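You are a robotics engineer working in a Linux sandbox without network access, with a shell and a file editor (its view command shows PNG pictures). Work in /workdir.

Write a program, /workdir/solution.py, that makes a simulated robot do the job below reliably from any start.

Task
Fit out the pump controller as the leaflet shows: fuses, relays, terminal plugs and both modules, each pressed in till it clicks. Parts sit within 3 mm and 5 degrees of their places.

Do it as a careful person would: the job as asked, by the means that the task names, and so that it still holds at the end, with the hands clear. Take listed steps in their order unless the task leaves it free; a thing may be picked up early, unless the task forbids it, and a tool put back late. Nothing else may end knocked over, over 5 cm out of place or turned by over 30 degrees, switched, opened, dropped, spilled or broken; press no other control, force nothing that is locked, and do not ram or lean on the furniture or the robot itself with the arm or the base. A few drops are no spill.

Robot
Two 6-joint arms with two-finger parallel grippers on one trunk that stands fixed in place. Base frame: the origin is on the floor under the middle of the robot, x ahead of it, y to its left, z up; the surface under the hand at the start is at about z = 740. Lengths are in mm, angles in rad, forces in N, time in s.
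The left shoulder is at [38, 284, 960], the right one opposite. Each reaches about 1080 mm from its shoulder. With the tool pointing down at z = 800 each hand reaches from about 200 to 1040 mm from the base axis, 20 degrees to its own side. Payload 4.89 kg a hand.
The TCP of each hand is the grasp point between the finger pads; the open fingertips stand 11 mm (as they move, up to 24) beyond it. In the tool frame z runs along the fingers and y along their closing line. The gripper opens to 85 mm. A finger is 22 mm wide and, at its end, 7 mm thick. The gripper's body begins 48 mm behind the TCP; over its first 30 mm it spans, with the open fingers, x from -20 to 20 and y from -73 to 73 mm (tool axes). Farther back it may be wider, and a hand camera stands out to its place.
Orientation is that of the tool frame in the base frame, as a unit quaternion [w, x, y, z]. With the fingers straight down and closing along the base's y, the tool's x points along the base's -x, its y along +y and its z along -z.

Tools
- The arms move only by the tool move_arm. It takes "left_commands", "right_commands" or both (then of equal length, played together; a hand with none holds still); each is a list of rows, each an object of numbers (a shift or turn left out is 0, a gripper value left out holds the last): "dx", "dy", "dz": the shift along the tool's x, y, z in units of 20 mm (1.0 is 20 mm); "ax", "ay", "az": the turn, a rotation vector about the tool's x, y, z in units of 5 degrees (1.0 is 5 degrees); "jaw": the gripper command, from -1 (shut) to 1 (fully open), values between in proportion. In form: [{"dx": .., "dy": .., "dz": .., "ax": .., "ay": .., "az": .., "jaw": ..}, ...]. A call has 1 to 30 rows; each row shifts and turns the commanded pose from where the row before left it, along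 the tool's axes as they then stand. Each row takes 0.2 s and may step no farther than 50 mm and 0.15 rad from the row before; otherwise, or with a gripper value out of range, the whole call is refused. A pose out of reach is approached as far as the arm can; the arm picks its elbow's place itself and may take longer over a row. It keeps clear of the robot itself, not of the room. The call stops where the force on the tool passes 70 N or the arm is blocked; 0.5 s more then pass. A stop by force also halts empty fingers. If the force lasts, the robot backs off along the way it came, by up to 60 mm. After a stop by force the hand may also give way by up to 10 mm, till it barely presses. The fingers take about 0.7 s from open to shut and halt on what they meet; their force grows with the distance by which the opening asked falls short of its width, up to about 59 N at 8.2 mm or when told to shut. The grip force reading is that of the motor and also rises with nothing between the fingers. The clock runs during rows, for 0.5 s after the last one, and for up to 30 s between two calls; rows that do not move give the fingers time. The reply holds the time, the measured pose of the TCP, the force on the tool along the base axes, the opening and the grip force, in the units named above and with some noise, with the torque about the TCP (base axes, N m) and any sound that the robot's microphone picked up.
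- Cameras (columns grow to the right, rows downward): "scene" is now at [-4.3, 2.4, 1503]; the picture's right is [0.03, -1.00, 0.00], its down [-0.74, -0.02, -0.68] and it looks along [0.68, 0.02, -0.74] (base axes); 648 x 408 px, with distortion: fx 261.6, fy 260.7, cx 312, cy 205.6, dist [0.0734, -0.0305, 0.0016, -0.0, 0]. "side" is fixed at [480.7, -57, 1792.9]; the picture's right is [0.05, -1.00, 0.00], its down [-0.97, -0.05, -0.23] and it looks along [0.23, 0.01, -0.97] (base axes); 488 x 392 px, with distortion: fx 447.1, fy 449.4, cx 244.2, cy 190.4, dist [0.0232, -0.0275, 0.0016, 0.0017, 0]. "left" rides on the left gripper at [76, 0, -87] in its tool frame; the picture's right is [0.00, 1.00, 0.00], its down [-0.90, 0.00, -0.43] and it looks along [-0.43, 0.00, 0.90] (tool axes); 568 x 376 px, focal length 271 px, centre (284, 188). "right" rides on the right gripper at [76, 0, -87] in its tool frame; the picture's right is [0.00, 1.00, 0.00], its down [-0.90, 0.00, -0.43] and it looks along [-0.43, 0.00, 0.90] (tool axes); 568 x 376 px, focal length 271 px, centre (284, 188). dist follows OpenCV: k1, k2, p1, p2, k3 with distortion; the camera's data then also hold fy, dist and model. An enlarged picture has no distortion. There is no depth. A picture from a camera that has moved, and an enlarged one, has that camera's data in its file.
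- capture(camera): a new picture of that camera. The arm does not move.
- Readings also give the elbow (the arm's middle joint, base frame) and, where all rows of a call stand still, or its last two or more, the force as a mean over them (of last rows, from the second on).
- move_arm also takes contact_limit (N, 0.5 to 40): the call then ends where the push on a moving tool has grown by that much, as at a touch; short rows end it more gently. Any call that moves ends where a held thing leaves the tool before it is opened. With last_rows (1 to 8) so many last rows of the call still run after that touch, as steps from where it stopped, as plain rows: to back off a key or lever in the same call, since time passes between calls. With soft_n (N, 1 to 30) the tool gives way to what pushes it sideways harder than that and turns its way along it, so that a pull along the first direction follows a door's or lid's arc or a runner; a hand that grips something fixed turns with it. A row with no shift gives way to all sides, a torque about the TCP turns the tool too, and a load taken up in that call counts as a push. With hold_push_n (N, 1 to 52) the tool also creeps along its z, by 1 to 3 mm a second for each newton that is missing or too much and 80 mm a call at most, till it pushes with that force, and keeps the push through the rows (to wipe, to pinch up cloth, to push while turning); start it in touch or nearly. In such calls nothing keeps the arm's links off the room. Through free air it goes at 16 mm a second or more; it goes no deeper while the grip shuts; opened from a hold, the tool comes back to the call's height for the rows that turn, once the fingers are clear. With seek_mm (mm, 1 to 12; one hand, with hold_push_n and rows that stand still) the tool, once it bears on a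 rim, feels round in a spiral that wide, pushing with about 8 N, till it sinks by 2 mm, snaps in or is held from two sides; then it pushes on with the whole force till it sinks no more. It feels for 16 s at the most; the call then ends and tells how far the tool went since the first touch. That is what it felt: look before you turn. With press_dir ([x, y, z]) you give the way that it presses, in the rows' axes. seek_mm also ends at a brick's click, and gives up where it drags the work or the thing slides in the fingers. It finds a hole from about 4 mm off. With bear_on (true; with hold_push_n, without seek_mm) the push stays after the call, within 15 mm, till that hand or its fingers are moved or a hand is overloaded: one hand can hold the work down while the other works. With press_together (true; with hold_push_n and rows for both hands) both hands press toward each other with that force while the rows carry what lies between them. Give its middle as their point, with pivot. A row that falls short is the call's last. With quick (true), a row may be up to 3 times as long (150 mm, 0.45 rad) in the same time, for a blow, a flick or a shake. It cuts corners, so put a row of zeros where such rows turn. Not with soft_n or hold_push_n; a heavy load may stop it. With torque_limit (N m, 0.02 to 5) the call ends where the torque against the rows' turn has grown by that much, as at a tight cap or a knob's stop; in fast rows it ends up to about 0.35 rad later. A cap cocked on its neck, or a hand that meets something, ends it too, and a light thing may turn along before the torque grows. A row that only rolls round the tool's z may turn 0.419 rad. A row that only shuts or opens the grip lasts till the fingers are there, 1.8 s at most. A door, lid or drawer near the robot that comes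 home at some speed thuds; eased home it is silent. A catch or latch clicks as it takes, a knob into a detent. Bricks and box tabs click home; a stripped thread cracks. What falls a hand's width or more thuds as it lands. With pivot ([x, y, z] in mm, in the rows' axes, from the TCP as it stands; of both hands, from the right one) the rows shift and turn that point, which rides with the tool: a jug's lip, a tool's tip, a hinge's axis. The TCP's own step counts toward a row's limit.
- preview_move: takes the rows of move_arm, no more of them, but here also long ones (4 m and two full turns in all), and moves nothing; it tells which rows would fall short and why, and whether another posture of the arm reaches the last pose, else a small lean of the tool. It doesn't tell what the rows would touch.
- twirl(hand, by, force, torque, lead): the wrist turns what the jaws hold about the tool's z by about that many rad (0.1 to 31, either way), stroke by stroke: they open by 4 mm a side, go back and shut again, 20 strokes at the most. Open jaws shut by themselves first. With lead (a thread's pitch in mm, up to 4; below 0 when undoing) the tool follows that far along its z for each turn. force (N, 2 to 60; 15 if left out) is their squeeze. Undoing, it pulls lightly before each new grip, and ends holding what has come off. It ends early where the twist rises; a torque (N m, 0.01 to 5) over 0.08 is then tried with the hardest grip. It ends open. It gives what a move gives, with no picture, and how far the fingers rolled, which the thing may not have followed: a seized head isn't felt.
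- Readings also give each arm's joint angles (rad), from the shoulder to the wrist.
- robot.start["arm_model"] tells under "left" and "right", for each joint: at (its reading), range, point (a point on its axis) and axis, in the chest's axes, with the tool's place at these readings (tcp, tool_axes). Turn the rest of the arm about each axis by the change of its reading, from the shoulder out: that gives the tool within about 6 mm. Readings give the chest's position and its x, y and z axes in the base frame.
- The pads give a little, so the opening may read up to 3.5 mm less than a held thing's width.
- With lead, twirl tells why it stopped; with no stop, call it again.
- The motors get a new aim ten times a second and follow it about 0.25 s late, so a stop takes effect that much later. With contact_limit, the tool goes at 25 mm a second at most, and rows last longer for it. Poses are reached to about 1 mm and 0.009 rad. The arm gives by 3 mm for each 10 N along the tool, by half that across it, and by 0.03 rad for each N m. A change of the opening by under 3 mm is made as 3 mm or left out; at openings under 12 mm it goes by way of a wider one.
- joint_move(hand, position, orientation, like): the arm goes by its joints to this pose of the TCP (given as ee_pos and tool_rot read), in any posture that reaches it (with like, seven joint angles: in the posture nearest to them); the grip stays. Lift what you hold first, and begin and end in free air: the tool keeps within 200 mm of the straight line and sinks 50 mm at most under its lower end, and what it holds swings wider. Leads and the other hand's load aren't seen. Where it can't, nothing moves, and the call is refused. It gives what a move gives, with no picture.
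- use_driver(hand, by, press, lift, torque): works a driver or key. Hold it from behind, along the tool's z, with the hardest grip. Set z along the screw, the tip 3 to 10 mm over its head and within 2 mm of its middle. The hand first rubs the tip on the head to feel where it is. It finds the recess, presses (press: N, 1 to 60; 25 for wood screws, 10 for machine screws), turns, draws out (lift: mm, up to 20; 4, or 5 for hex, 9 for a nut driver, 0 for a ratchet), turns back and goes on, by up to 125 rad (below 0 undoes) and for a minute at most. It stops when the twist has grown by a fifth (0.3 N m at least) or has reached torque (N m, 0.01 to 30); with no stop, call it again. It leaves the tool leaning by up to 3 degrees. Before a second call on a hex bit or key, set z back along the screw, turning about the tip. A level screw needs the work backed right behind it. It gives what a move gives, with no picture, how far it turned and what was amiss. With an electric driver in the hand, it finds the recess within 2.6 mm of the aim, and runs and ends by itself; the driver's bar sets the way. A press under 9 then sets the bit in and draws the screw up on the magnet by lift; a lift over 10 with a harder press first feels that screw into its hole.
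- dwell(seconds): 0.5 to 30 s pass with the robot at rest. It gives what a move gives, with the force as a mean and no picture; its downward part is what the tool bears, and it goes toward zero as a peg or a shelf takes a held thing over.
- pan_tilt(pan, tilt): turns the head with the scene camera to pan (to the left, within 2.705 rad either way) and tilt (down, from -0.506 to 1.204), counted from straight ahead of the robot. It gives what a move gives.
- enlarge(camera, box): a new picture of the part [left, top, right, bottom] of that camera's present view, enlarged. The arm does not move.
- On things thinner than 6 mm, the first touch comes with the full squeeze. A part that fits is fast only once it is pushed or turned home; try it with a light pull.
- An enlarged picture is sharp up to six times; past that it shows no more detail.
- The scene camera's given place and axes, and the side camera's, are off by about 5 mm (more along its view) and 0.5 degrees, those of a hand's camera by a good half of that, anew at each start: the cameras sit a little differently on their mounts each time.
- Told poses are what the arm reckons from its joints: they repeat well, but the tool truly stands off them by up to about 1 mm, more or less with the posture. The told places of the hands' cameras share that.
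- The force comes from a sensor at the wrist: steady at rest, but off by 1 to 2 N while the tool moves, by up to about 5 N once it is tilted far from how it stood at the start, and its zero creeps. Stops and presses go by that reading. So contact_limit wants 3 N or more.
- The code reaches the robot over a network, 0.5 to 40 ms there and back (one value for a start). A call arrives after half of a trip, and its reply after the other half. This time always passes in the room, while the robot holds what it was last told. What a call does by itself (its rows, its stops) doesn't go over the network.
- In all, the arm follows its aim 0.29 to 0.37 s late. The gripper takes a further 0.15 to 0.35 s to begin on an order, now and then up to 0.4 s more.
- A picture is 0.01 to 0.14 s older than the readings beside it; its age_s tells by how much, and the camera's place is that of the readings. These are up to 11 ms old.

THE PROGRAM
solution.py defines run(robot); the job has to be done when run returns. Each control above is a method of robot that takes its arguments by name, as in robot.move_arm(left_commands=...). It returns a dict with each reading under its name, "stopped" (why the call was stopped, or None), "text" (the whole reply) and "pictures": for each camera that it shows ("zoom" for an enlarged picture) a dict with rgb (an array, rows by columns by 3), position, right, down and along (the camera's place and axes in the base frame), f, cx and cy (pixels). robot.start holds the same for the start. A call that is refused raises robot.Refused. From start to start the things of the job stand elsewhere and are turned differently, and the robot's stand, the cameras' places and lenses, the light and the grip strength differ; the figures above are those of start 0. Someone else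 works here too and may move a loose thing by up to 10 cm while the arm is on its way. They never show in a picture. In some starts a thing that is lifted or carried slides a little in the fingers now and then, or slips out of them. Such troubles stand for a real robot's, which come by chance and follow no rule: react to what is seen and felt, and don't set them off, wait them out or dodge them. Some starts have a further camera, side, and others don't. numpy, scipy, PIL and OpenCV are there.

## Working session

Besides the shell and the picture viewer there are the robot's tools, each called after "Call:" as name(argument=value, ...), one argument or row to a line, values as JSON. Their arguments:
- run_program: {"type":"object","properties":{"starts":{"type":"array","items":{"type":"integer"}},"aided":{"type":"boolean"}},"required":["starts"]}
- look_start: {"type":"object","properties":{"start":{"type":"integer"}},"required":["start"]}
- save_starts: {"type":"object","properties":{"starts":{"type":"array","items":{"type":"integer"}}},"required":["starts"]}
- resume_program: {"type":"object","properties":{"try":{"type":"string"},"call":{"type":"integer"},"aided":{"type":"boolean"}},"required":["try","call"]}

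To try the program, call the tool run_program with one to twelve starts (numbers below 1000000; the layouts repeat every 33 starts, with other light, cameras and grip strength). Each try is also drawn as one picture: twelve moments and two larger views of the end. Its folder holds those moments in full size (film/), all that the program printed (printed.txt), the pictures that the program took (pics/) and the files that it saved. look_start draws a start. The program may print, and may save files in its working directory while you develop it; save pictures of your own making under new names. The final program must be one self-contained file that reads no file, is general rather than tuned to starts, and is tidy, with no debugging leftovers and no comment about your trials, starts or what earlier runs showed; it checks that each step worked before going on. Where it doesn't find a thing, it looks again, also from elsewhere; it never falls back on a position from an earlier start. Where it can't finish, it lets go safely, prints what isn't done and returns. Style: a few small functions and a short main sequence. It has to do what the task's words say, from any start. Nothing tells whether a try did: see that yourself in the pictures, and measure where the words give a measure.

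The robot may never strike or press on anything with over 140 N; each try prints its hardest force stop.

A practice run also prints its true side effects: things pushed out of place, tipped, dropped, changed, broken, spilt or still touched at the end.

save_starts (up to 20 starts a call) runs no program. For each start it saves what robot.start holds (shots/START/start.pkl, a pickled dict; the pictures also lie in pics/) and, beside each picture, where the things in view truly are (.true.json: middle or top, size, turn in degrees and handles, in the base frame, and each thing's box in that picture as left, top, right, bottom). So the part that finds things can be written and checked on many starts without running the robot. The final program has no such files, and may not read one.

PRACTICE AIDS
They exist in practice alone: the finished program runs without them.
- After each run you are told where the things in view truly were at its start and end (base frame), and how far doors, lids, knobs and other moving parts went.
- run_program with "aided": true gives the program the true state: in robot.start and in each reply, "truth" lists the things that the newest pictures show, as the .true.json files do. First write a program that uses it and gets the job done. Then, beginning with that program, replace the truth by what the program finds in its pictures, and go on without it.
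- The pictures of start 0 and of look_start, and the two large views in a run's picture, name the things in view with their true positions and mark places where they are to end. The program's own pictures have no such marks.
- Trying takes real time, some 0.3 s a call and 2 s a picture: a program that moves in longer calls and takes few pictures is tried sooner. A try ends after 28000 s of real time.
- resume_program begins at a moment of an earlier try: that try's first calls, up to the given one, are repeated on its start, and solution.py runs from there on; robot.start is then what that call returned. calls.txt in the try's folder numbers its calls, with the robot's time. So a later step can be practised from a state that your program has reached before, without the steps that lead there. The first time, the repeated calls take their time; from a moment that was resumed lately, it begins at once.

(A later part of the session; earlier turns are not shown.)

```bash
cd /workdir && cat src/1_geometry.py src/2_models.py src/3_vision.py
```

```text
"""Fits out the pump controller: fuses, relays, terminal plugs, network module, display.

Things are found by fitting solid models to pictures. A part is picked up as it lies, turned over on
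the table if need be, lined up with its socket by sight, set in, and pressed home with shut fingers.
Lengths are in mm, angles in rad; a pose is a 4 x 4 matrix, and most helpers take stacks of them.
"""
from contextlib import suppress
from functools import cached_property, lru_cache
from itertools import product

import cv2
import numpy as np
from scipy.optimize import least_squares
from scipy.spatial import ConvexHull
from scipy.spatial.transform import Rotation

X, Y, Z = np.eye(3)
TABLE_Z = 740.0
RANDOM = np.random.default_rng(0)
inv, norm = np.linalg.inv, np.linalg.norm


class Setback(Exception):
    """A step did not work out."""


# ---------------------------------------------------------------- geometry

def pose(place=(0, 0, 0), axes=np.eye(3)):
    place, axes = np.asarray(place, float), np.asarray(axes, float)
    out = np.zeros(np.broadcast_shapes(place.shape[:-1], axes.shape[:-2]) + (4, 4))
    out[..., :3, :3], out[..., :3, 3], out[..., 3, 3] = axes, place, 1
    return out


def turn(vector):
    return pose(axes=Rotation.from_rotvec(vector).as_matrix())


def turn_vector(frame):
    return Rotation.from_matrix(frame[..., :3, :3]).as_rotvec()


def swing(start, end):
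    """The smallest turn vector that takes one direction to another."""
    axis = np.cross(start, end)
    return unit(axis) * np.arctan2(norm(axis), start @ end)


def unit(vector):
    return vector / (norm(vector, axis=-1, keepdims=True) + 1e-12)


def carry(frame, points):
    """Points under one frame, or one point under many frames."""
    return np.asarray(points) @ np.swapaxes(frame[..., :3, :3], -1, -2) + frame[..., :3, 3]


def nudged(frame, step, pivot):
    """The frame turned by step[:3] about its own point pivot and shifted by step[3:]."""
    out = turn(step[..., :3]) @ frame
    out[..., :3, 3] += carry(frame, pivot) - carry(out, pivot) + step[..., 3:]
    return out


def apart(first, second, lever):
    """How far two poses lie apart, with their turn counted at that lever."""
    change = first - second
    return norm(change[..., :3, 3], axis=-1) + lever * norm(change[..., :3, :3], axis=(-2, -1)) / np.sqrt(2)


def sphere_points(count):
    index = np.arange(count) + 0.5
    z, angle = 1 - 2 * index / count, np.pi * (1 + 5 ** 0.5) * index
    return np.c_[np.sqrt(1 - z * z) * np.cos(angle), np.sqrt(1 - z * z) * np.sin(angle), z]


FACES = turn(np.array([0 * X, 2 * X, X, -X, Y, -Y]) * np.pi / 2)


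def span(middle, width):
    return middle - width / 2, middle + width / 2


def block(x, y, z, bevel=0.0):
    """Corners of a box. Each side is a range, or a width about zero."""
    ranges = np.array([span(0, side) if np.isscalar(side) else side for side in (x, y, z)], float)
    signs = np.array(list(product((-1, 1), repeat=3)))
    cuts = (1 - np.eye(3)) * bevel if bevel else [0]
    return np.vstack([ranges.mean(1) + signs * (np.ptp(ranges, axis=1) / 2 - cut) for cut in cuts])


def lathe(x, y, *rings, sides=16):
    """Corners of an upright round body from its rings (radius, height)."""
    angle = np.arange(sides) * 2 * np.pi / sides
    return np.vstack([np.c_[x + r * np.cos(angle), y + r * np.sin(angle), np.full(sides, z)] for r, z in rings])


def bounds(*corner_sets):
    """The boxes (lowest and highest corner) round sets of corners."""
    return np.array([[corners.min(0), corners.max(0)] for corners in corner_sets])


def gap(boxes, other_boxes, frames):
    """The least room between two sets of boxes, for each pose of the second in the first's frame."""
    frames = np.reshape(frames, (-1, 4, 4)).astype(np.float32)
    if len(frames) > 500:
        return np.concatenate([gap(boxes, other_boxes, frames[i:i + 500]) for i in range(0, len(frames), 500)])
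    theirs = np.swapaxes(frames[:, :3, :3], 1, 2)
    ours = np.broadcast_to(np.eye(3), theirs.shape)
    crossed = np.cross(ours[:, :, None], theirs[:, None]).reshape(-1, 9, 3) + 1e-4 * X
    axes = unit(np.concatenate([ours, theirs, crossed], 1))

    def shadows(some, directions):
        return np.float32(directions @ some.mean(1).T), np.float32(abs(directions) @ np.ptp(some, axis=1).T / 2)

    middle, half = shadows(boxes, axes)
    other_middle, other_half = shadows(other_boxes, axes @ frames[:, :3, :3])
    other_middle += axes @ frames[:, :3, 3:]
    room = abs(middle[..., None] - other_middle[:, :, None]) - half[..., None] - other_half[:, :, None]
    return room.max(1).min((1, 2), initial=np.inf)


class Shape:
    """A rigid thing made of convex solids (colour, corners), sampled about every pitch mm."""

    SIGHTS = np.float32(sphere_points(300))

    def __init__(self, solids, pitch=3.0, boxes=(), telltale=None):
        self.solids, self.pitch, self.colours = solids, pitch, sorted({colour for colour, _ in solids})
        self.telltale = telltale or [solids[0][0]]
        self.extent = bounds(np.vstack([corners for _, corners in solids] + list(boxes)))
        self.boxes = bounds(*boxes) if boxes else self.extent
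        self.middle, self.radius = self.extent[0].mean(0), norm(np.ptp(self.extent[0], axis=0)) / 2
        self.hulls = [ConvexHull(corners) for _, corners in solids]
        planes = [np.unique(hull.equations.round(5), axis=0) for hull in self.hulls]
        self.planes, self.first_plane = np.float32(np.vstack(planes)), np.cumsum([0] + [*map(len, planes[:-1])])

    def hides(self, points, eye):
        """Which of the points this shape hides from the eye; both in its own frame."""
        height = np.float32(points) @ self.planes[:, :3].T + self.planes[:, 3] + 0.01
        climb = np.float32(eye - points) @ self.planes[:, :3].T + 1e-6
        crossing = -height / climb
        enter = np.maximum.reduceat(np.where(climb < 0, crossing, 0), self.first_plane, axis=1)
        leave = np.minimum.reduceat(np.where(climb > 0, crossing, 1), self.first_plane, axis=1)
        return (np.maximum(enter, 0) < leave).any(1)

    @cached_property
    def edges(self):
        """Samples of the edges: place, direction and the normals of the two faces that meet."""
        samples = []
        for hull in self.hulls:
            normals, owed = hull.equations[:, :3], 0.5
            for face, side in product(range(len(normals)), range(3)):
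                other = hull.neighbors[face, side]
                if other > face and normals[face] @ normals[other] < 0.9999:
                    a, b = hull.points[np.delete(hull.simplices[face], side)]
                    count, owed = divmod(owed + norm(b - a) * 2.5 / self.pitch, 1)
                    samples += [(a + (b - a) * (i + 0.5) / count, unit(b - a), normals[face], normals[other])
                                for i in range(int(count)) if norm(b - a) > 0.3]
        return np.swapaxes(samples, 0, 1)

    @cached_property
    def skin(self):
        """Samples of the surface: place, colour and the area that each shows along each of SIGHTS."""
        points, colours, areas = [], [], []
        for (colour, _), hull in zip(self.solids, self.hulls):
            a, b, c = np.swapaxes(hull.points[hull.simplices], 0, 1)
            total = np.cumsum(norm(np.cross(b - a, c - a), axis=1) / 2)
            index = np.arange(max(16, int(total[-1] / self.pitch ** 2))) + 0.5
            face = np.searchsorted(total, index / len(index) * total[-1])
            share = np.outer(index, (0.75488, 0.56984)) % 1
            share = np.where(share.sum(1, keepdims=True) > 1, 1 - share, share)
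            points.append(a[face] + share[:, :1] * (b - a)[face] + share[:, 1:] * (c - a)[face])
            areas.append(hull.equations[face, :3] * total[-1] / len(index))
            colours += [self.colours.index(colour)] * len(index)
        points, areas = np.vstack(points), np.vstack(areas)
        shown = np.float32(np.maximum(self.SIGHTS @ areas.T, 0))
        for row, sight in zip(shown, self.SIGHTS):
            row[row > 0] *= ~self.hides(points[row > 0], sight * 5000)
        seen = shown.any(0)
        return np.float32(points[seen]), np.array(colours)[seen], shown[:, seen]



# ---------------------------------------------------------------- models

def tongue(x, y, length, taper):
    """Corners of a tapered tongue that hangs below z = 0."""
    root = block(x, y, (taper - length, 0))
    return np.vstack([root, (root - np.sign(root - root.mean(0)) * taper) * (X + Y) - length * Z])


def peg(x, y, radius, length):
    return lathe(x, y, (radius, 0), (radius, radius / 2 - length), (0.7 * radius, -length), sides=12)


def socket(colour, x, y, size, heights, *holes):
    """A block about (x, y) with dark holes (x, y, width, depth) in its top."""
    top = heights[1] + 0.03
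    return [(colour, block(span(x, size[0]), span(y, size[1]), heights))] + [
        ("hole", block(span(x + a, width), span(y + b, depth), (top - 1, top))) for a, b, width, depth in holes]


def fuse():
    def rod(*rings):
        return lathe(0, 0, *rings, sides=24)[:, ::-1]
    caps = [("steel", rod((5.08, side * 9.3), (5.08, side * 18.2), (4.3, side * 19))) for side in (-1, 1)]
    return Shape([("green", rod((5, -1.33), (5, 1.33))), ("white", rod((4.93, -9.3), (4.93, 9.3))), *caps], 1.6,
                 [block(38, 10, 5), block(38, 10, 10)], ["green", "white"])


def relay():
    cover, base = block(27.6, 21.6, (5, 36), 1.5), block(28, 22, (0, 5), 0.5)
    pins = [peg(x, y, 1.3, 8) for x, y in RELAY_PINS]
    return Shape([("amber", cover), ("black", base)] + [("steel", pin) for pin in pins],
                 boxes=[np.vstack([cover, base]), np.vstack(pins)])


def plug(colour, poles):
    body, nose = block(POLE * poles, 16.5, (0, 16.45), 1), tongue(POLE * poles - 2, (-3.05, 6.2), 8.5, 0.75)
    solids = [(colour, body), (colour, nose)]
    for x in (np.arange(poles) - (poles - 1) / 2) * POLE:
        solids += [("steel", lathe(x, -0.9, (2.4, 16.45), (1.95, 17.35), sides=8)),
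                   ("black", block(span(x, 4.6), (-8.35, -7), (4.25, 10.5)))]
    return Shape(solids, 2.6, [body, nose])


def network_module():
    body, tabs = block(46, 18, (0, 36), 1.2), [tongue(x, 1.65, 8, 0.4) for x in ((-19, -9), (-5, 19))]
    marks = [("white", block((-17.1, -0.9), 14.1, (35, 36.4))), ("black", block((-15, -3), 10.2, (35, 36.5))),
             ("green", block((10.9, 15.1), 4.2, (35, 36.55))), ("white", block(36.3, (-9.1, -8), (12, 22)))]
    return Shape([("black", body)] + [("gold", tab) for tab in tabs] + marks, boxes=[body, np.vstack(tabs)])


def display_module():
    body, connector = block(56.1, 38.1, (0, 14.3), 1.5), tongue(24, (9.55, 14.45), 8.4, 1.1)
    pegs = [peg(x, -12, 1.8, 9.9) for x in (-22, 22)]
    face = [("screen", block(44.6, (-4.1, 13.9), (13, 14.5)))]
    face += [("black", lathe(x, -12.7, (2.9, 13), (2.9, 14.5))) for x in (-12.7, 0, 12.7)]
    return Shape([("white", body), ("black", connector)] + [("white", one) for one in pegs] + face,
                 boxes=[body, connector, *pegs], telltale=["screen", "white", "black"])


def controller():
    solids = [("green", block(300, 150, (13.5, 15.1))), ("steel", block(320, 170, (0, 5.5)))]
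    solids += [("steel", block(span(x, 3), 170, (0, 22.5))) for x in (-158.5, 158.5)]
    for x in BAYS:
        solids += socket("slate", x, 48, (34, 28), (15, 27.1), *[(a, b, 5.3, 5.3) for a, b in RELAY_PINS])
        solids += [("black", block(span(x + a, 12.1), span(-4, 16), (15, 22.1), 0.6)) for a in (-16.5, 16.5)]
    for colour, poles, x in HEADERS:
        width = POLE * poles
        solids += socket(colour, x, -54, (width + 4.1, 13.2), (15, 24.6), (0, 0, width + 0.75, 10.8))
        solids += [(colour, block(span(x, width + 4.1), (-47.4, -45.3), (15, 28.7), 0.4))]
    solids += socket("white", 56.8, 48, (48.1, 12.1), (15, 26.1), (-14, 0, 12.8, 4.3), (7, 0, 26.7, 4.3))
    solids += socket("white", 100, -24, (30.1, 11.1), (15, 26.1), (0, 0, 27.3, 7.75))
    for x in (78, 122):
        solids += [("white", lathe(x, -48, (5.15, 15), (5.15, 26.1))), ("hole", lathe(x, -48, (3.45, 25), (3.45, 26.13)))]
    solids += [("blue", block((100, 144), (18, 62), (14, 44.9), 2)), ("white", block(span(122, 25.2), span(40, 22.4), (44, 45)))]
    clips = [block(span(x + a, 12), span(-4, 15), (15, 31.4)) for x in BAYS for a in (-17, 17)]
    return Shape(solids, 7, [corners for colour, corners in solids if colour not in ("hole", "black")] + clips)


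def parts_board(nests, stands):
    solids = [("white", block(170, 190, (0, 10)))]
    for x, y, width, depth in nests:
        solids += socket("white", x, y, (width, depth), (10, 22), (0, 0, width - 6.4, depth - 6.4))
    solids += [("white", block(span(x, width), span(y, depth), (10, 22))) for x, y, width, depth in stands]
    return Shape(solids, 8, [corners for colour, corners in solids if colour != "hole"])


def fingertip(opening):
    """How far the fingertips stand beyond the TCP."""
    return np.sqrt(57 ** 2 - (opening / 2 - 6) ** 2) - 33


def hand_boxes(narrow, wide):
    """The room that a hand takes, in its tool frame, at all openings from narrow to wide."""
    inner, outer, front, back = narrow / 2, wide / 2, fingertip(max(narrow, 12)), fingertip(wide)
    finger = [block(22, (inner, outer + 7), (back - 38, front)), block(16, (inner, outer + 13), (back - 40, front - 4.5)),
              block(28, (inner, outer + 31), (back - 62, front - 39)),
              block(36, (inner * 2 / 3, outer * 2 / 3 + 45), (back - 68, front - 56))]
    return bounds(*finger, *[corners * (1, -1, 1) for corners in finger], block(40, 124 + wide / 3.85, (-100, -44)),
                  block(84, 84, (-290, -100)), block((-56, -30), 36, (-121, -84)), block((36, 99), 28, (-128, -83)))


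@lru_cache
def hand_shape(opening):
    return Shape([("print", block(*box.T)) for box in hand_boxes(opening, opening)[:9]])


POLE = 7.62
BAYS = (-120, -65, -10)
RELAY_PINS = ((-8, 6), (-8, -6), (8, 3.5), (8, -3.5))
HEADERS = (("green", 3, -120), ("orange", 4, -60), ("blue", 5, 8))
FUSE, RELAY, NETWORK, DISPLAY, CONTROLLER = fuse(), relay(), network_module(), display_module(), controller()
PARTS_BOARDS = (
    parts_board([(x, 50, 27, 23) for x in (-55, 0, 55)], [(x + a, -40, 8, 17) for x in (-55, 0, 55) for a in (-15, 15)]),
    parts_board([(-59.2, -50, 27.3, 16), (-7.2, -50, 35, 16), (52.3, -50, 42.5, 16), (-47.7, 40, 46, 12)], [(42.5, 35, 33, 25)]))
CARTON = Shape([("carton", block(160, 120, (0, 60)))] + [("print", block(110, span(y, 1), (10, 50))) for y in (-60, 60)], 12)
LEAFLET, LEAFLET_LEAN = Shape([("print", block((-6, 0), 420, (0, 320)))], 20, [block((-6, 4), 430, (0, 325))]), 0.62
WRIST = bounds(block((-170, 70), 110, 110), block((-155, -45), (-210, 0), 110))

# The leaflet's steps: each part's name, shape and seat on the controller.
STEPS = ([("fuse", FUSE, (x, -4, 27.1)) for x in BAYS],
         [("relay", RELAY, (x, 48, 27.1)) for x in BAYS],
         [(colour + " plug", plug(colour, poles), (x, -56.3, 24.6)) for colour, poles, x in HEADERS],
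< truncated lines 308-365 >
...   def masks(self):
        hsv = cv2.cvtColor(cv2.GaussianBlur(np.float32(self.rgb) / 256, (0, 0), 0.7), cv2.COLOR_RGB2HSV)
        masks = {colour: cv2.inRange(hsv, *limits) > 0 for colour, limits in COLOURS.items()}
        return {**masks, "print": ~masks["table"], "black": masks["black"] | masks["sheen"]}

    @cached_property
    def explained(self):
        """The pixels that lie off the table, or look like the scenery there."""
        solids = [(carry(frame, corners), 1 << list(self.masks).index(colour))
                  for shape, frame in self.scenery for colour, corners in shape.solids]
        codes = np.zeros(self.rgb.shape[:2], np.uint16)
        for corners, code in sorted(solids, key=lambda solid: solid[0][:, 2].min()):
            pixels, scale = self.project(corners)
            ahead = pixels[scale[:, 0] < self.focal / 20]
            if len(ahead):
                cv2.fillConvexPoly(codes, cv2.convexHull(np.int32(ahead.round())), code)
        alike = [mask & (cv2.dilate(codes & 1 << i, np.ones((7, 7))) > 0) for i, mask in enumerate(self.masks.values())]
        return np.any([codes == 0, *alike], axis=0)

    def evidence(self, colours, blur):
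        """For each colour a map: 1 where it shows and is not explained, 0 where it is, -1 elsewhere."""
        maps = [np.where(self.masks[colour], ~self.explained, np.float32(-1)) for colour in colours]
        return np.array([np.pad(cv2.blur(one, (int(blur) * 2 + 1,) * 2)[1:-1, 1:-1], 1) for one in maps])

    def edges_near(self, pixels, strides):
        """How many strides away the nearest clear edge lies from each pixel, and how much it counts."""
        blur = 0.7 * 1.3 ** max(0, round(np.log(np.median(norm(strides, axis=1)) / 0.78) / np.log(1.3)))
        if blur not in self.blurred:
            self.blurred[blur] = cv2.GaussianBlur(np.float32(self.rgb), (0, 0), blur)
        steps = np.arange(-10, 11)
        line = cv2.remap(self.blurred[blur], np.float32(pixels[:, None] + steps[:, None] * strides[:, None]), None,
                         cv2.INTER_CUBIC, borderMode=cv2.BORDER_REPLICATE)
        slope = norm(line[:, 2:] - line[:, :-2], axis=2) / (line.mean((1, 2))[:, None] + 40)
        before, here, after = slope[:, :-2], slope[:, 1:-1], slope[:, 2:]
        offset = steps[2:-2] + 0.5 * (after - before) / np.maximum(2 * here - before - after, 1e-6)
        merit = ((here >= before) & (here > after)) * here ** 2 / (here ** 2 + 0.01) * np.exp(-(offset / 4.5) ** 2)
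        best = np.arange(len(pixels)), merit.argmax(1)
        return np.clip(offset[best], -9, 9), merit[best]


def plan_view(pictures):
    """Pictures from one place joined into one that looks straight down, a pixel to a millimetre of the table."""
    eye = camera_frame(pictures[0])[:3, 3]
    frame = pose(eye, np.array([-Y, -X, -Z]).T)
    plan = {"rgb": np.full((880, 1700, 3), (150, 0, 150), np.uint8), "f": eye[2] - TABLE_Z, "cx": 900 - eye[1], "cy": 1260 - eye[0]}
    for picture in pictures:
        warp = View(plan, frame).matrix[:, :3] @ inv(View(picture, camera_frame(picture)).matrix[:, :3])
        cv2.warpPerspective(picture["rgb"], warp, (1700, 880), plan["rgb"], borderMode=cv2.BORDER_TRANSPARENT)
    balance = TABLE_COLOUR / np.median(plan["rgb"][300:800, 400:1300], axis=(0, 1))
    return {**plan, "rgb": np.uint8(np.minimum(plan["rgb"] * balance, 255))}, frame


def table_top(view):
    """The table's shape, as far as a plan view shows it."""
    mask = view.masks["table"] & ~view.masks["black"]
    rows, columns = (np.linspace(*np.flatnonzero(mask.mean(axis) > 0.3)[[15, -15]], 20) for axis in (1, 0))
    points = view.ground(*np.transpose(list(product(rows, columns))), 0)
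    return Shape([("table", np.vstack([points, points - 40 * Z]))], boxes=[block(4000, 4000, (0, TABLE_Z))])


def visible_edges(shape, frame, view):
    """The edge samples that the view should show, with a weight that favours outlines over creases."""
    points, directions, left, right = shape.edges
    eye = carry(inv(frame), view.eye)
    facing = np.array([((eye - points) * normal).sum(1) > 0 for normal in (left, right)])
    outline = facing[0] != facing[1]
    keep = outline | facing[0] & ((left * right).sum(1) < 0.8)
    keep[keep] = view.sees(carry(frame, points[keep]))
    keep[keep] = ~shape.hides(points[keep], eye)
    return points[keep], directions[keep], np.where(outline, 1, 0.5)[keep]


def edge_errors(view, points, directions, stride):
    """For edge samples in the room: across which direction, and how far, the picture's edges lie off."""
    pixels, scale = view.project(points)
    along = unit(view.project(points + 0.1 * directions)[0] - pixels)
    across = unit(np.cross(points - view.eye, directions))
    normal = np.c_[-along[:, 1], along[:, 0]]
    gain = ((view.project(points + 0.1 * across)[0] - pixels) * normal).sum(1) * 10
    length = np.maximum(stride * scale, 0.5)
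    offset, merit = view.edges_near(pixels, normal * length)
    return across, offset * length[:, 0] / gain, merit


def snap(shape, frame, views, strides=(0.35, 0.18, 0.09), play=0.4, axis=None, turns=True):
    """Refines a pose until the shape's edges lie on those in the pictures.

    Each view may be off by about play. With an axis, the shape only slides across it and, if it turns, turns about it.
    Returns the pose, the share of the edges that the pictures bear out, and the pose as the last view sees it."""
    shifts, support = np.zeros((len(views), 3)), 0.0
    stiffness = np.r_[np.full(3, 0.02 * shape.radius ** 2), np.full(3, 0.02), np.repeat(np.ones(len(views)) * 0.3 / np.square(play), 3)]
    lock = np.zeros((len(stiffness),) * 2)
    if axis is not None:
        lock[:3, :3], lock[3:6, 3:6] = np.eye(3) - turns * np.outer(axis, axis), np.outer(axis, axis)
    for stride in strides:
        samples = [visible_edges(shape, frame, view) for view in views]
        for _ in range(4):
            matrix, pull, found = np.diag(stiffness) + 1e10 * lock, -stiffness * np.r_[np.zeros(6), shifts.ravel()], 0
            for i, (view, (points, directions, weight)) in enumerate(zip(views, samples)):
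                if len(points) < 5:
                    continue
                points = carry(frame, points)
                across, error, merit = edge_errors(view, points + shifts[i], directions @ frame[:3, :3].T, stride)
                rows = np.c_[np.cross(points - carry(frame, shape.middle), across), across,
                             np.kron(np.eye(len(views))[i], across)]
                matrix += rows.T @ (rows * (merit * weight)[:, None])
                pull += rows.T @ (error * merit * weight)
                found += merit @ weight
            step = np.linalg.solve(matrix, pull)
            frame, shifts = nudged(frame, step[:6], shape.middle), shifts + step[6:].reshape(-1, 3)
            support = found / (sum(weight.sum() for *_, weight in samples) + 5)
    return frame, support, pose(shifts[-1]) @ frame


def colour_scores(shape, frames, view, maps):
    """For each pose, the evidence under the shape's outline, as a solid angle."""
    if len(frames) > 300:
        return np.concatenate([colour_scores(shape, frames[i:i + 300], view, maps) for i in range(0, len(frames), 300)])
    points, colours, shown = shape.skin
    rays = np.float32(view.matrix @ frames)
    rays = rays[..., :3] @ points.T + rays[..., 3:]
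    columns, rows = (np.clip(rays[:, i] / rays[:, 2] + 0.5, 0, view.size[i] - 1).astype(int) for i in (0, 1))
    sights = ((view.eye - carry(frames, shape.middle))[:, None] @ frames[:, :3, :3])[:, 0]
    areas = shown[(sights @ Shape.SIGHTS.T).argmax(1)]
    return (maps[colours, rows, columns] * areas).sum(1) / (sights ** 2).sum(1)


def fittest(shape, frames, scores, count, spacing):
    """The indices of the best poses, no two of them within the spacing."""
    centred, left, chosen = frames @ pose(shape.middle), np.argsort(-scores), []
    while len(left) and len(chosen) < count:
        chosen.append(left[0])
        left = left[apart(centred[left], centred[left[0]], shape.radius) > spacing]
    return chosen


def search(shape, frames, views, upright=False, count=10):
    """Lets a crowd of poses climb toward the shape's colours in the views; returns the best and their scores."""
    centre = np.median(carry(frames, shape.middle), axis=0)
    ranges = [norm(view.eye - centre) for view in views]
    free = np.array((0, 0, 1, 1, 1, 0) if upright else [1] * 6) / np.repeat((shape.radius, 1.5), 3)
    areas = np.bincount(shape.skin[1], shape.skin[2].mean(0))
    whole, telltale = areas.sum() * len(views), shape.colours.index(shape.telltale[0])

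    def rate(poses):
        return sum(colour_scores(shape, poses, *sight) * far ** 2 for *sight, far in zip(views, maps, ranges)) / whole

    for share, crowd, rounds in ((0.16, 30 * count, 12), (0.08, 8 * count, 30), (0.03, 3 * count, 50)):
        stride = share * shape.radius
        maps = [view.evidence(shape.colours, 0.6 * stride * view.project(centre)[1][0]) for view in views]
        for one in maps:
            one[telltale] = np.maximum(one[telltale], (one[telltale] + 1) * 0.3 * areas.sum() / areas[telltale] - 1)
        frames = frames[fittest(shape, frames, rate(frames), crowd, 0.3 * shape.radius)]
        scores = rate(frames)
        for _ in range(rounds):
            steps = RANDOM.normal(size=(len(frames), 6)) * RANDOM.exponential(stride, (len(frames), 1)) * free
            trials = nudged(frames, steps, shape.middle)
            rated = rate(trials)
            frames[rated > scores], scores = trials[rated > scores], np.maximum(rated, scores)
    best = fittest(shape, frames, scores, count, 0.5 * shape.radius)
    return frames[best], scores[best]


def likeness(shape, frame, views):
    """The share of the shape's visible surface that has the right colour in the views."""
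    points, colours, shown = shape.skin
    right = whole = 0
    for view in views:
        areas = shown[(Shape.SIGHTS @ (carry(inv(frame), view.eye) - shape.middle)).argmax()]
        seen = view.sees(carry(frame, points))
        columns, rows = view.project(carry(frame, points[seen]))[0].round().astype(int).T
        right += areas[seen] @ np.array([view.masks[colour] for colour in shape.colours])[colours[seen], rows, columns]
        whole += areas[seen].sum()
    return right / (whole + 10)


def spins(count, widest=np.pi):
    return turn(np.outer(RANDOM.uniform(-widest, widest, count), Z))


def find_fixture(shape, view):
    """The pose of a large thing that stands on the table (None if there is none), and its merit."""
    rows, columns = np.nonzero(view.masks[shape.telltale[0]] & ~view.explained)
    if len(rows) < 1000:
        return None, 0
    picks = RANDOM.integers(len(rows), size=3000)
    turns = spins(3000, 0.5) @ turn(Y * LEAFLET_LEAN) if shape is LEAFLET else spins(3000)
    places = view.ground(rows[picks], columns[picks], 20) - carry(turns, shape.middle) * RANDOM.random((3000, 1))
    frames, scores = search(shape, pose(places * (X + Y) + TABLE_Z * Z) @ turns, [view], upright=True, count=16)
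    fits = [(*snap(shape, frame, [view], (2, 1, 0.5), 0.01, Z)[:2], score)
            for frame, score in zip(frames, scores) if score > max(0.2, 0.7 * scores[0])]
    return max([(frame, support + 0.3 * score) for frame, support, score in fits], key=merit, default=(None, 0))


def merit(fit):
    return fit[1]


def traces(shape, view, near=None, count=20):
    """Points where the view shows most of a part's telltale colours that nothing known accounts for."""
    size = shape.radius * view.focal / (view.eye[2] - TABLE_Z)
    heat, *lesser = [np.uint8(view.masks[colour] & ~view.explained) for colour in shape.telltale]
    for mask in lesser:
        _, labels, stats, _ = cv2.connectedComponentsWithStats(mask)
        heat = heat + 0.3 * cv2.erode(mask * (stats[:, cv2.CC_STAT_AREA] < 4 * size ** 2)[labels], np.ones((4, 4)))
    heat, peaks = cv2.GaussianBlur(np.float32(heat), (0, 0), size / 4), []
    if near is not None:
        heat /= 1 + (norm(np.indices(view.size).T - view.project(near)[0], axis=2) / size * shape.radius / 35) ** 2
    while len(peaks) < count and heat.max() > 0.01:
        column, row = cv2.minMaxLoc(heat)[3]
        cv2.circle(heat, (column, row), int(size), 0, -1)
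        peaks.append(view.ground([row], [column], 0.5 * shape.radius)[0])
    return peaks


def find_part(shape, views, point):
    """The pose of a part near a point that the views bear out best, and its merit."""
    count = 2500
    tumbles = turn(RANDOM.normal(size=(count, 3)) * RANDOM.choice((0, 0.4), (count, 1))) @ RANDOM.choice(FACES, count)
    frames, scores = search(shape, pose(RANDOM.normal(point, 7, (count, 3))) @ spins(count) @ tumbles @ pose(-shape.middle), views)
    frame, _ = max([match(shape, frame, views) for frame in frames[scores >= scores[0] - 0.4 * abs(scores[0])]], key=merit)
    return max([match(shape, frame @ twin, views) for twin in twins(shape)],
               key=lambda fit: merit(fit) * (1 + keyed(shape, fit[0], views)))


def outline_match(shape, start, views, axis=None):
    """The nearest pose of a part that fits the edges in the views, and its merit."""
    frame, support, as_seen = snap(shape, start, views, (0.5, 0.25, 0.12), axis=axis)
    frame = frame if len(views) > 1 else as_seen
    if shape is FUSE:
        frame = pose(frame[:3, 3]) @ turn(swing(start[:3, 0], frame[:3, 0])) @ pose(axes=start[:3, :3])
    return frame, support


def match(shape, frame, views):
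    """The same, with the colours counting too."""
    frame, support = outline_match(shape, frame, views)
    return frame, support * likeness(shape, frame, views)


def jostled(shape, frame, count, axis=None):
    """A pose, and others near it; with an axis, such as only slide across it and turn about it."""
    steps = RANDOM.normal(size=(count, 6)) * np.repeat((0.2, 6), 3) * np.linspace(0, 1, count)[:, None] ** 0.5
    if axis is not None:
        steps = np.c_[np.outer(steps[:, 0], axis), np.cross(steps[:, 3:], axis)]
    return nudged(frame, steps, shape.middle)


def twins(shape):
    """The turns that leave a part's body looking much the same."""
    middle, size = shape.boxes[0].mean(0), np.ptp(shape.boxes[0], axis=0)
    turns = np.concatenate([turn(Z * quarter * np.pi / 2) @ FACES for quarter in range(4)])
    return pose(middle) @ turns[norm(abs(carry(turns, size)) - size, axis=1) < 2] @ pose(-middle)


def keyed(shape, frame, views):
    """The share of the edges of a part's pins or tongues that the views bear out."""
    found = whole = 0
    for view in views:
        points, directions, weight = visible_edges(shape, frame, view)
        low = points[:, 2] < -0.5
        if low.any():
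            found += weight[low] @ edge_errors(view, carry(frame, points[low]), directions[low] @ frame[:3, :3].T, 0.1)[2]
            whole += weight[low].sum()
    return found / (whole + 5)
```

```bash
cd /workdir && tail -12 src/2_models.py; sed -n 1,58p src/3_vision.py; cat src/4_arms.py
```

```text
    parts_board([(-59.2, -50, 27.3, 16), (-7.2, -50, 35, 16), (52.3, -50, 42.5, 16), (-47.7, 40, 46, 12)], [(42.5, 35, 33, 25)]))
CARTON = Shape([("carton", block(160, 120, (0, 60)))] + [("print", block(110, span(y, 1), (10, 50))) for y in (-60, 60)], 12)
LEAFLET, LEAFLET_LEAN = Shape([("print", block((-6, 0), 420, (0, 320)))], 20, [block((-6, 4), 430, (0, 325))]), 0.62
WRIST = bounds(block((-170, 70), 110, 110), block((-155, -45), (-210, 0), 110))

# The leaflet's steps: each part's name, shape and seat on the controller.
STEPS = ([("fuse", FUSE, (x, -4, 27.1)) for x in BAYS],
         [("relay", RELAY, (x, 48, 27.1)) for x in BAYS],
         [(colour + " plug", plug(colour, poles), (x, -56.3, 24.6)) for colour, poles, x in HEADERS],
         [("network module", NETWORK, (56.8, 48, 26.1))],
         [("display module", DISPLAY, (100, -36, 26.9))])


# ---------------------------------------------------------------- vision

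# The lowest and the highest hue, saturation and value of each colour.
COLOURS = {
    "table": ((192, 0.17, 0.1), (232, 0.68, 1)), "blue": ((204, 0.52, 0.15), (235, 1, 1)),
    "green": ((110, 0.22, 0.1), (175, 1, 1)), "screen": ((60, 0.13, 0.2), (135, 0.6, 1)),
    "orange": ((8, 0.5, 0.18), (28, 1, 1)), "amber": ((20, 0.45, 0.18), (40, 1, 1)),
    "gold": ((35, 0.4, 0.12), (58, 1, 1)), "carton": ((20, 0.25, 0.1), (48, 1, 1)),
    "white": ((0, 0, 0.26), (360, 0.21, 1)), "steel": ((0, 0, 0.1), (360, 0.6, 1)),
    "slate": ((0, 0, 0), (360, 0.4, 0.55)), "hole": ((0, 0, 0), (360, 1, 0.42)),
    "black": ((0, 0, 0), (360, 1, 0.27)), "sheen": ((0, 0, 0), (360, 0.15, 0.45)),
}
TABLE_COLOUR = (68, 94, 122)


def camera_frame(picture):
    axes = np.column_stack([picture["right"], picture["down"], picture["along"]])
    return pose(picture["position"], Rotation.from_matrix(axes).as_matrix())


def lens_matrix(picture):
    return np.array([[picture["f"], 0, picture["cx"] - 0.5], [0, picture["f"], picture["cy"] - 0.5], [0, 0, 1]])


class View:
    """A picture, its camera's frame, and the scenery (shape, frame) that is known to be there."""

    def __init__(self, picture, frame, scenery=()):
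        self.rgb, self.frame, self.eye, self.scenery = picture["rgb"], frame, frame[:3, 3], scenery
        self.focal, self.matrix = picture["f"], lens_matrix(picture) @ inv(frame)[:3]
        self.size, self.blurred = np.array(self.rgb.shape[1::-1]), {}

    def project(self, points):
        """Pixels of points in the room, and how many pixels a millimetre covers there."""
        rays = carry(self.matrix, points)
        depth = np.maximum(rays[..., 2:], 1)
        return rays[..., :2] / depth, self.focal / depth

    def ground(self, rows, columns, height):
        """The points at that height over the table that these pixels show."""
        rays = np.c_[columns, rows, np.ones(len(rows))] @ inv(self.matrix[:, :3]).T
        return self.eye + rays * (TABLE_Z + height - self.eye[2]) / rays[:, 2:]

    def sees(self, points):
        pixels = self.project(points)[0]
        clear = ((pixels > 3) & (pixels < self.size - 4)).all(1)
        for shape, frame in self.scenery:
            aside = norm(np.cross(unit(points - self.eye), carry(frame, shape.middle) - self.eye), axis=1)
            behind = clear & (aside < shape.radius)
            clear[behind] = ~shape.hides(carry(inv(frame), points[behind]), carry(inv(frame), self.eye))
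        return clear

    @cached_property
    def masks(self):
        hsv = cv2.cvtColor(cv2.GaussianBlur(np.float32(self.rgb) / 256, (0, 0), 0.7), cv2.COLOR_RGB2HSV)
        masks = {colour: cv2.inRange(hsv, *limits) > 0 for colour, limits in COLOURS.items()}
        return {**masks, "print": ~masks["table"], "black": masks["black"] | masks["sheen"]}

# ---------------------------------------------------------------- arms

DOWN = np.diag([-1.0, 1, -1])


class Arm:
    """One arm with its hand and its hand camera."""

    def __init__(self, robot, side, bench):
        self.robot, self.side, self.bench, self.sign = robot, side, bench, 1 if side == "right" else -1
        self.held, self.grip, self.clicks = None, None, 0
        self.read(robot.start)
        self.lens = robot.start["pictures"][side]
        self.mount, self.mount_error = inv(self.tool) @ camera_frame(self.lens), np.eye(4)
        self.rest = pose((430, -600 * self.sign, 1000), DOWN)

    def read(self, reply):
        w, *xyz = reply[self.side + "_tool_rot"]
        self.tool = pose(reply[self.side + "_ee_pos"], Rotation.from_quat([*xyz, w]).as_matrix())
        self.force, self.opening = np.array(reply[self.side + "_contact_force"]), reply[self.side + "_opening"]
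        self.clicks += any(sound in reply["text"] for sound in ("click", "snap"))
        if self.held and (self.opening > 4 or reply.get("stopped")):
            self.held.frame = self.tool @ self.grip

    def posture(self, tools):
        """For poses of the tool: the reach to spare, the last joint's angle and the frame of the wrist."""
        along = tools[..., :3, 2]
        centre = tools[..., :3, 3] - 242 * along
        spoke = centre - (60, -420 * self.sign, 960)
        heading = np.arctan2(spoke[..., 1], spoke[..., 0])
        heading -= self.sign * np.arcsin(134 / np.maximum(norm(spoke[..., :2], axis=-1), 134))
        across = np.stack([-np.sin(heading), np.cos(heading), 0 * heading], -1)
        link = unit(np.cross(along, across))
        stretch = norm(spoke - 100 * link - 134 * self.sign * across, axis=-1)
        roll = np.arctan2((link * tools[..., :3, 1]).sum(-1), -(link * tools[..., :3, 0]).sum(-1))
        spare = np.minimum.reduce([815 - stretch, stretch - 260, (3.04 - abs(roll)) * 45])
        return spare, roll, pose(centre, np.stack([link, self.sign * across, np.cross(link, across)], -1))

    def room(self, tools, hand=None, without=None):
        """The room round the hand, what it holds and the wrist at each pose; below zero out of reach."""
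        spare, _, wrists = self.posture(tools)
        hand = hand_boxes(self.opening, self.opening) if hand is None else hand
        room = np.where(spare > min(0, self.posture(self.tool)[0] - 1), np.inf, -99)
        load = [(self.held.shape.boxes, tools @ self.grip)] if self.held not in (None, without) else []
        for boxes, frames in [(WRIST, wrists), (hand, tools), *load]:
            live = room > -5
            room[live] = np.minimum(room[live], self.bench.room(boxes, frames[live], (without, self.held)))
        return room

    def line(self, start, goal, stride=42):
        """The poses of the rows from start to goal, with the last joint turning evenly."""
        lean, rolls = swing(start[:3, 2], goal[:3, 2]), self.posture(np.array([start, goal]))[1]
        count = int(norm(goal[:3, 3] - start[:3, 3]) / stride) + 1
        while True:
            share = np.linspace(0, 1, count + 1)
            tools = nudged(start, np.outer(share, np.r_[lean, goal[:3, 3] - start[:3, 3]]), (0, 0, 0))
            tools = tools @ turn(np.outer(np.interp(share, (0, 1), rolls) - self.posture(tools)[1], Z))
            widest = norm(turn_vector(inv(tools[:-1]) @ tools[1:]), axis=1).max()
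            if widest < 0.145:
                return tools[1:]
            count = int(count * widest / 0.145) + 1

    def follow(self, tools, **options):
        """Runs through the poses and comes to rest. Returns why it stopped short, if it did."""
        steps = inv(np.array([self.tool, *tools[:-1]])) @ tools
        numbers = np.c_[steps[:, :3, 3] / 20, np.degrees(turn_vector(steps)) / 5].tolist()
        return self.send([dict(zip(("dx", "dy", "dz", "ax", "ay", "az"), row)) for row in numbers] + [{"dx": 0}], **options)

    def send(self, rows, **options):
        for first in range(0, len(rows), 30):
            reply = self.robot.move_arm(**{self.side + "_commands": rows[first:first + 30]}, **options)
            self.read(reply)
            if reply["stopped"]:
                break
        return reply["stopped"]

    def shift(self, offset):
        return self.follow(self.line(self.tool, pose(offset) @ self.tool, 10))

    def feel_to(self, goal, limit=6):
        """Goes slowly to a pose close by. Tells whether it got there without meeting anything."""
        return not self.follow(self.line(self.tool, goal, 5), contact_limit=limit) or apart(self.tool, goal, 0) < 2

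    def settle(self, goal):
        """Makes up for what the last move fell short of the goal's place."""
        for _ in range(3):
            if apart(self.tool, goal, 0) > 0.6:
                self.shift(goal[:3, 3] - self.tool[:3, 3])

    def way_to(self, goal):
        """Poses that lead to the goal over whatever stands in the way; None if there are none."""
        ends = np.array([self.tool, goal])
        for level, inward in product((0, 820, 850, 880, 920, 970, 1030), (0, 50)):
            stops = pose(np.outer(np.maximum(level - ends[:, 2, 3], 0), Z) - inward * X) @ ends
            legs = [self.line(a, b, stride) for a, b, stride in zip([ends[0], *stops], [*stops, goal], (42, 42, 14))
                    if apart(a, b, 60) > 0.01]
            way = np.concatenate([ends, *legs, ends[1:]])
            room = self.room(way)
            wanted = min(18, max(room[:2].min() - 1, apart(*ends, 60) / 3))
            if room.min() >= np.clip(room[:2].min() - 2, -15, 5) and self.room(self.line(*stops, 15)).min() >= wanted:
                return way[2:]

    def travel(self, goal):
        if goal is not self.rest:
            self.bench.park(but=self)
        way = self.way_to(goal)
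        if way is None:
            raise Setback("there is no clear way")
        stopped = self.follow(way)
        if stopped or apart(self.tool, goal, 60) > 30:
            raise Setback(stopped or "the arm did not get there")

    def open_to(self, opening):
        self.send([{"jaw": float(np.clip(opening / 42.5 - 1, -1, 1))}] + [{"dx": 0}])

    def camera(self, tools):
        return tools @ self.mount @ self.mount_error

    def view(self, point, radius, without=None):
        """An enlarged view of what lies round a point."""
        whole = View(self.lens, self.camera(self.tool))
        middle, scale = whole.project(point)
        half = whole.size * np.clip(radius * scale / whole.size[1], 1 / 12, 1 / 2)
        middle = np.clip(middle, half, whole.size - half)
        box = np.r_[middle - half, middle + half].round(1).tolist()
        picture = self.robot.enlarge(camera=self.side, box=box)["pictures"]["zoom"]
        hand = hand_shape(round(self.opening) + 3), self.tool
        return View(picture, self.camera(self.tool), [*self.bench.scenery(without), hand])

    def lookouts(self, point, distance):
        """Poses of the tool that show a point from about that distance, clear of the fingers."""
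        leans = [np.zeros(3)] + [tilt * np.array([np.cos(a), np.sin(a), 0]) for tilt in (0.3, 0.6) for a in np.arange(8) * np.pi / 4]
        turns = (turn(np.array(leans))[:, None] @ turn(np.outer(np.arange(12), Z * np.pi / 6)) @ pose(axes=DOWN)).reshape(-1, 4, 4)
        aims = carry(self.camera(np.eye(4)), np.outer((distance, 1.35 * distance), unit(Z - 0.12 * Y)))
        return np.concatenate([pose(point - carry(turns, aim)) @ turns for aim in aims])

    def look_at(self, point, distance, side=Z, earlier=()):
        """Takes the camera where it sees a point, from that side if it can, and not as in the earlier views."""
        tools = self.lookouts(point, distance)
        tools = tools[self.posture(tools)[0] > 6]
        cameras = self.camera(tools)
        sides = unit(cameras[:, :3, 3] - point)
        cost = 6 * norm(sides - side, axis=1) + 15 * self.bench.hidden(point, cameras[:, :3, 3]) + 2 * tools[:, 2, 2]
        cost += apart(tools, self.tool, 0) / 300 + abs(self.posture(tools)[1] - self.posture(self.tool)[1]) / 2
        for view in earlier:
            cost += 20 * np.maximum(0.7 - norm(sides - unit(view.eye - point), axis=1), 0)
            cost += 8 * np.maximum(1.1 - norm(cameras[:, :3, 0] - view.frame[:3, 0], axis=1), 0)
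        tools = tools[np.argsort(cost)[:150]]
        for tool in tools[self.room(tools) > 25][:5]:
            if self.way_to(tool) is not None:
                return self.travel(tool)
        raise Setback("there is no place to look from")
```

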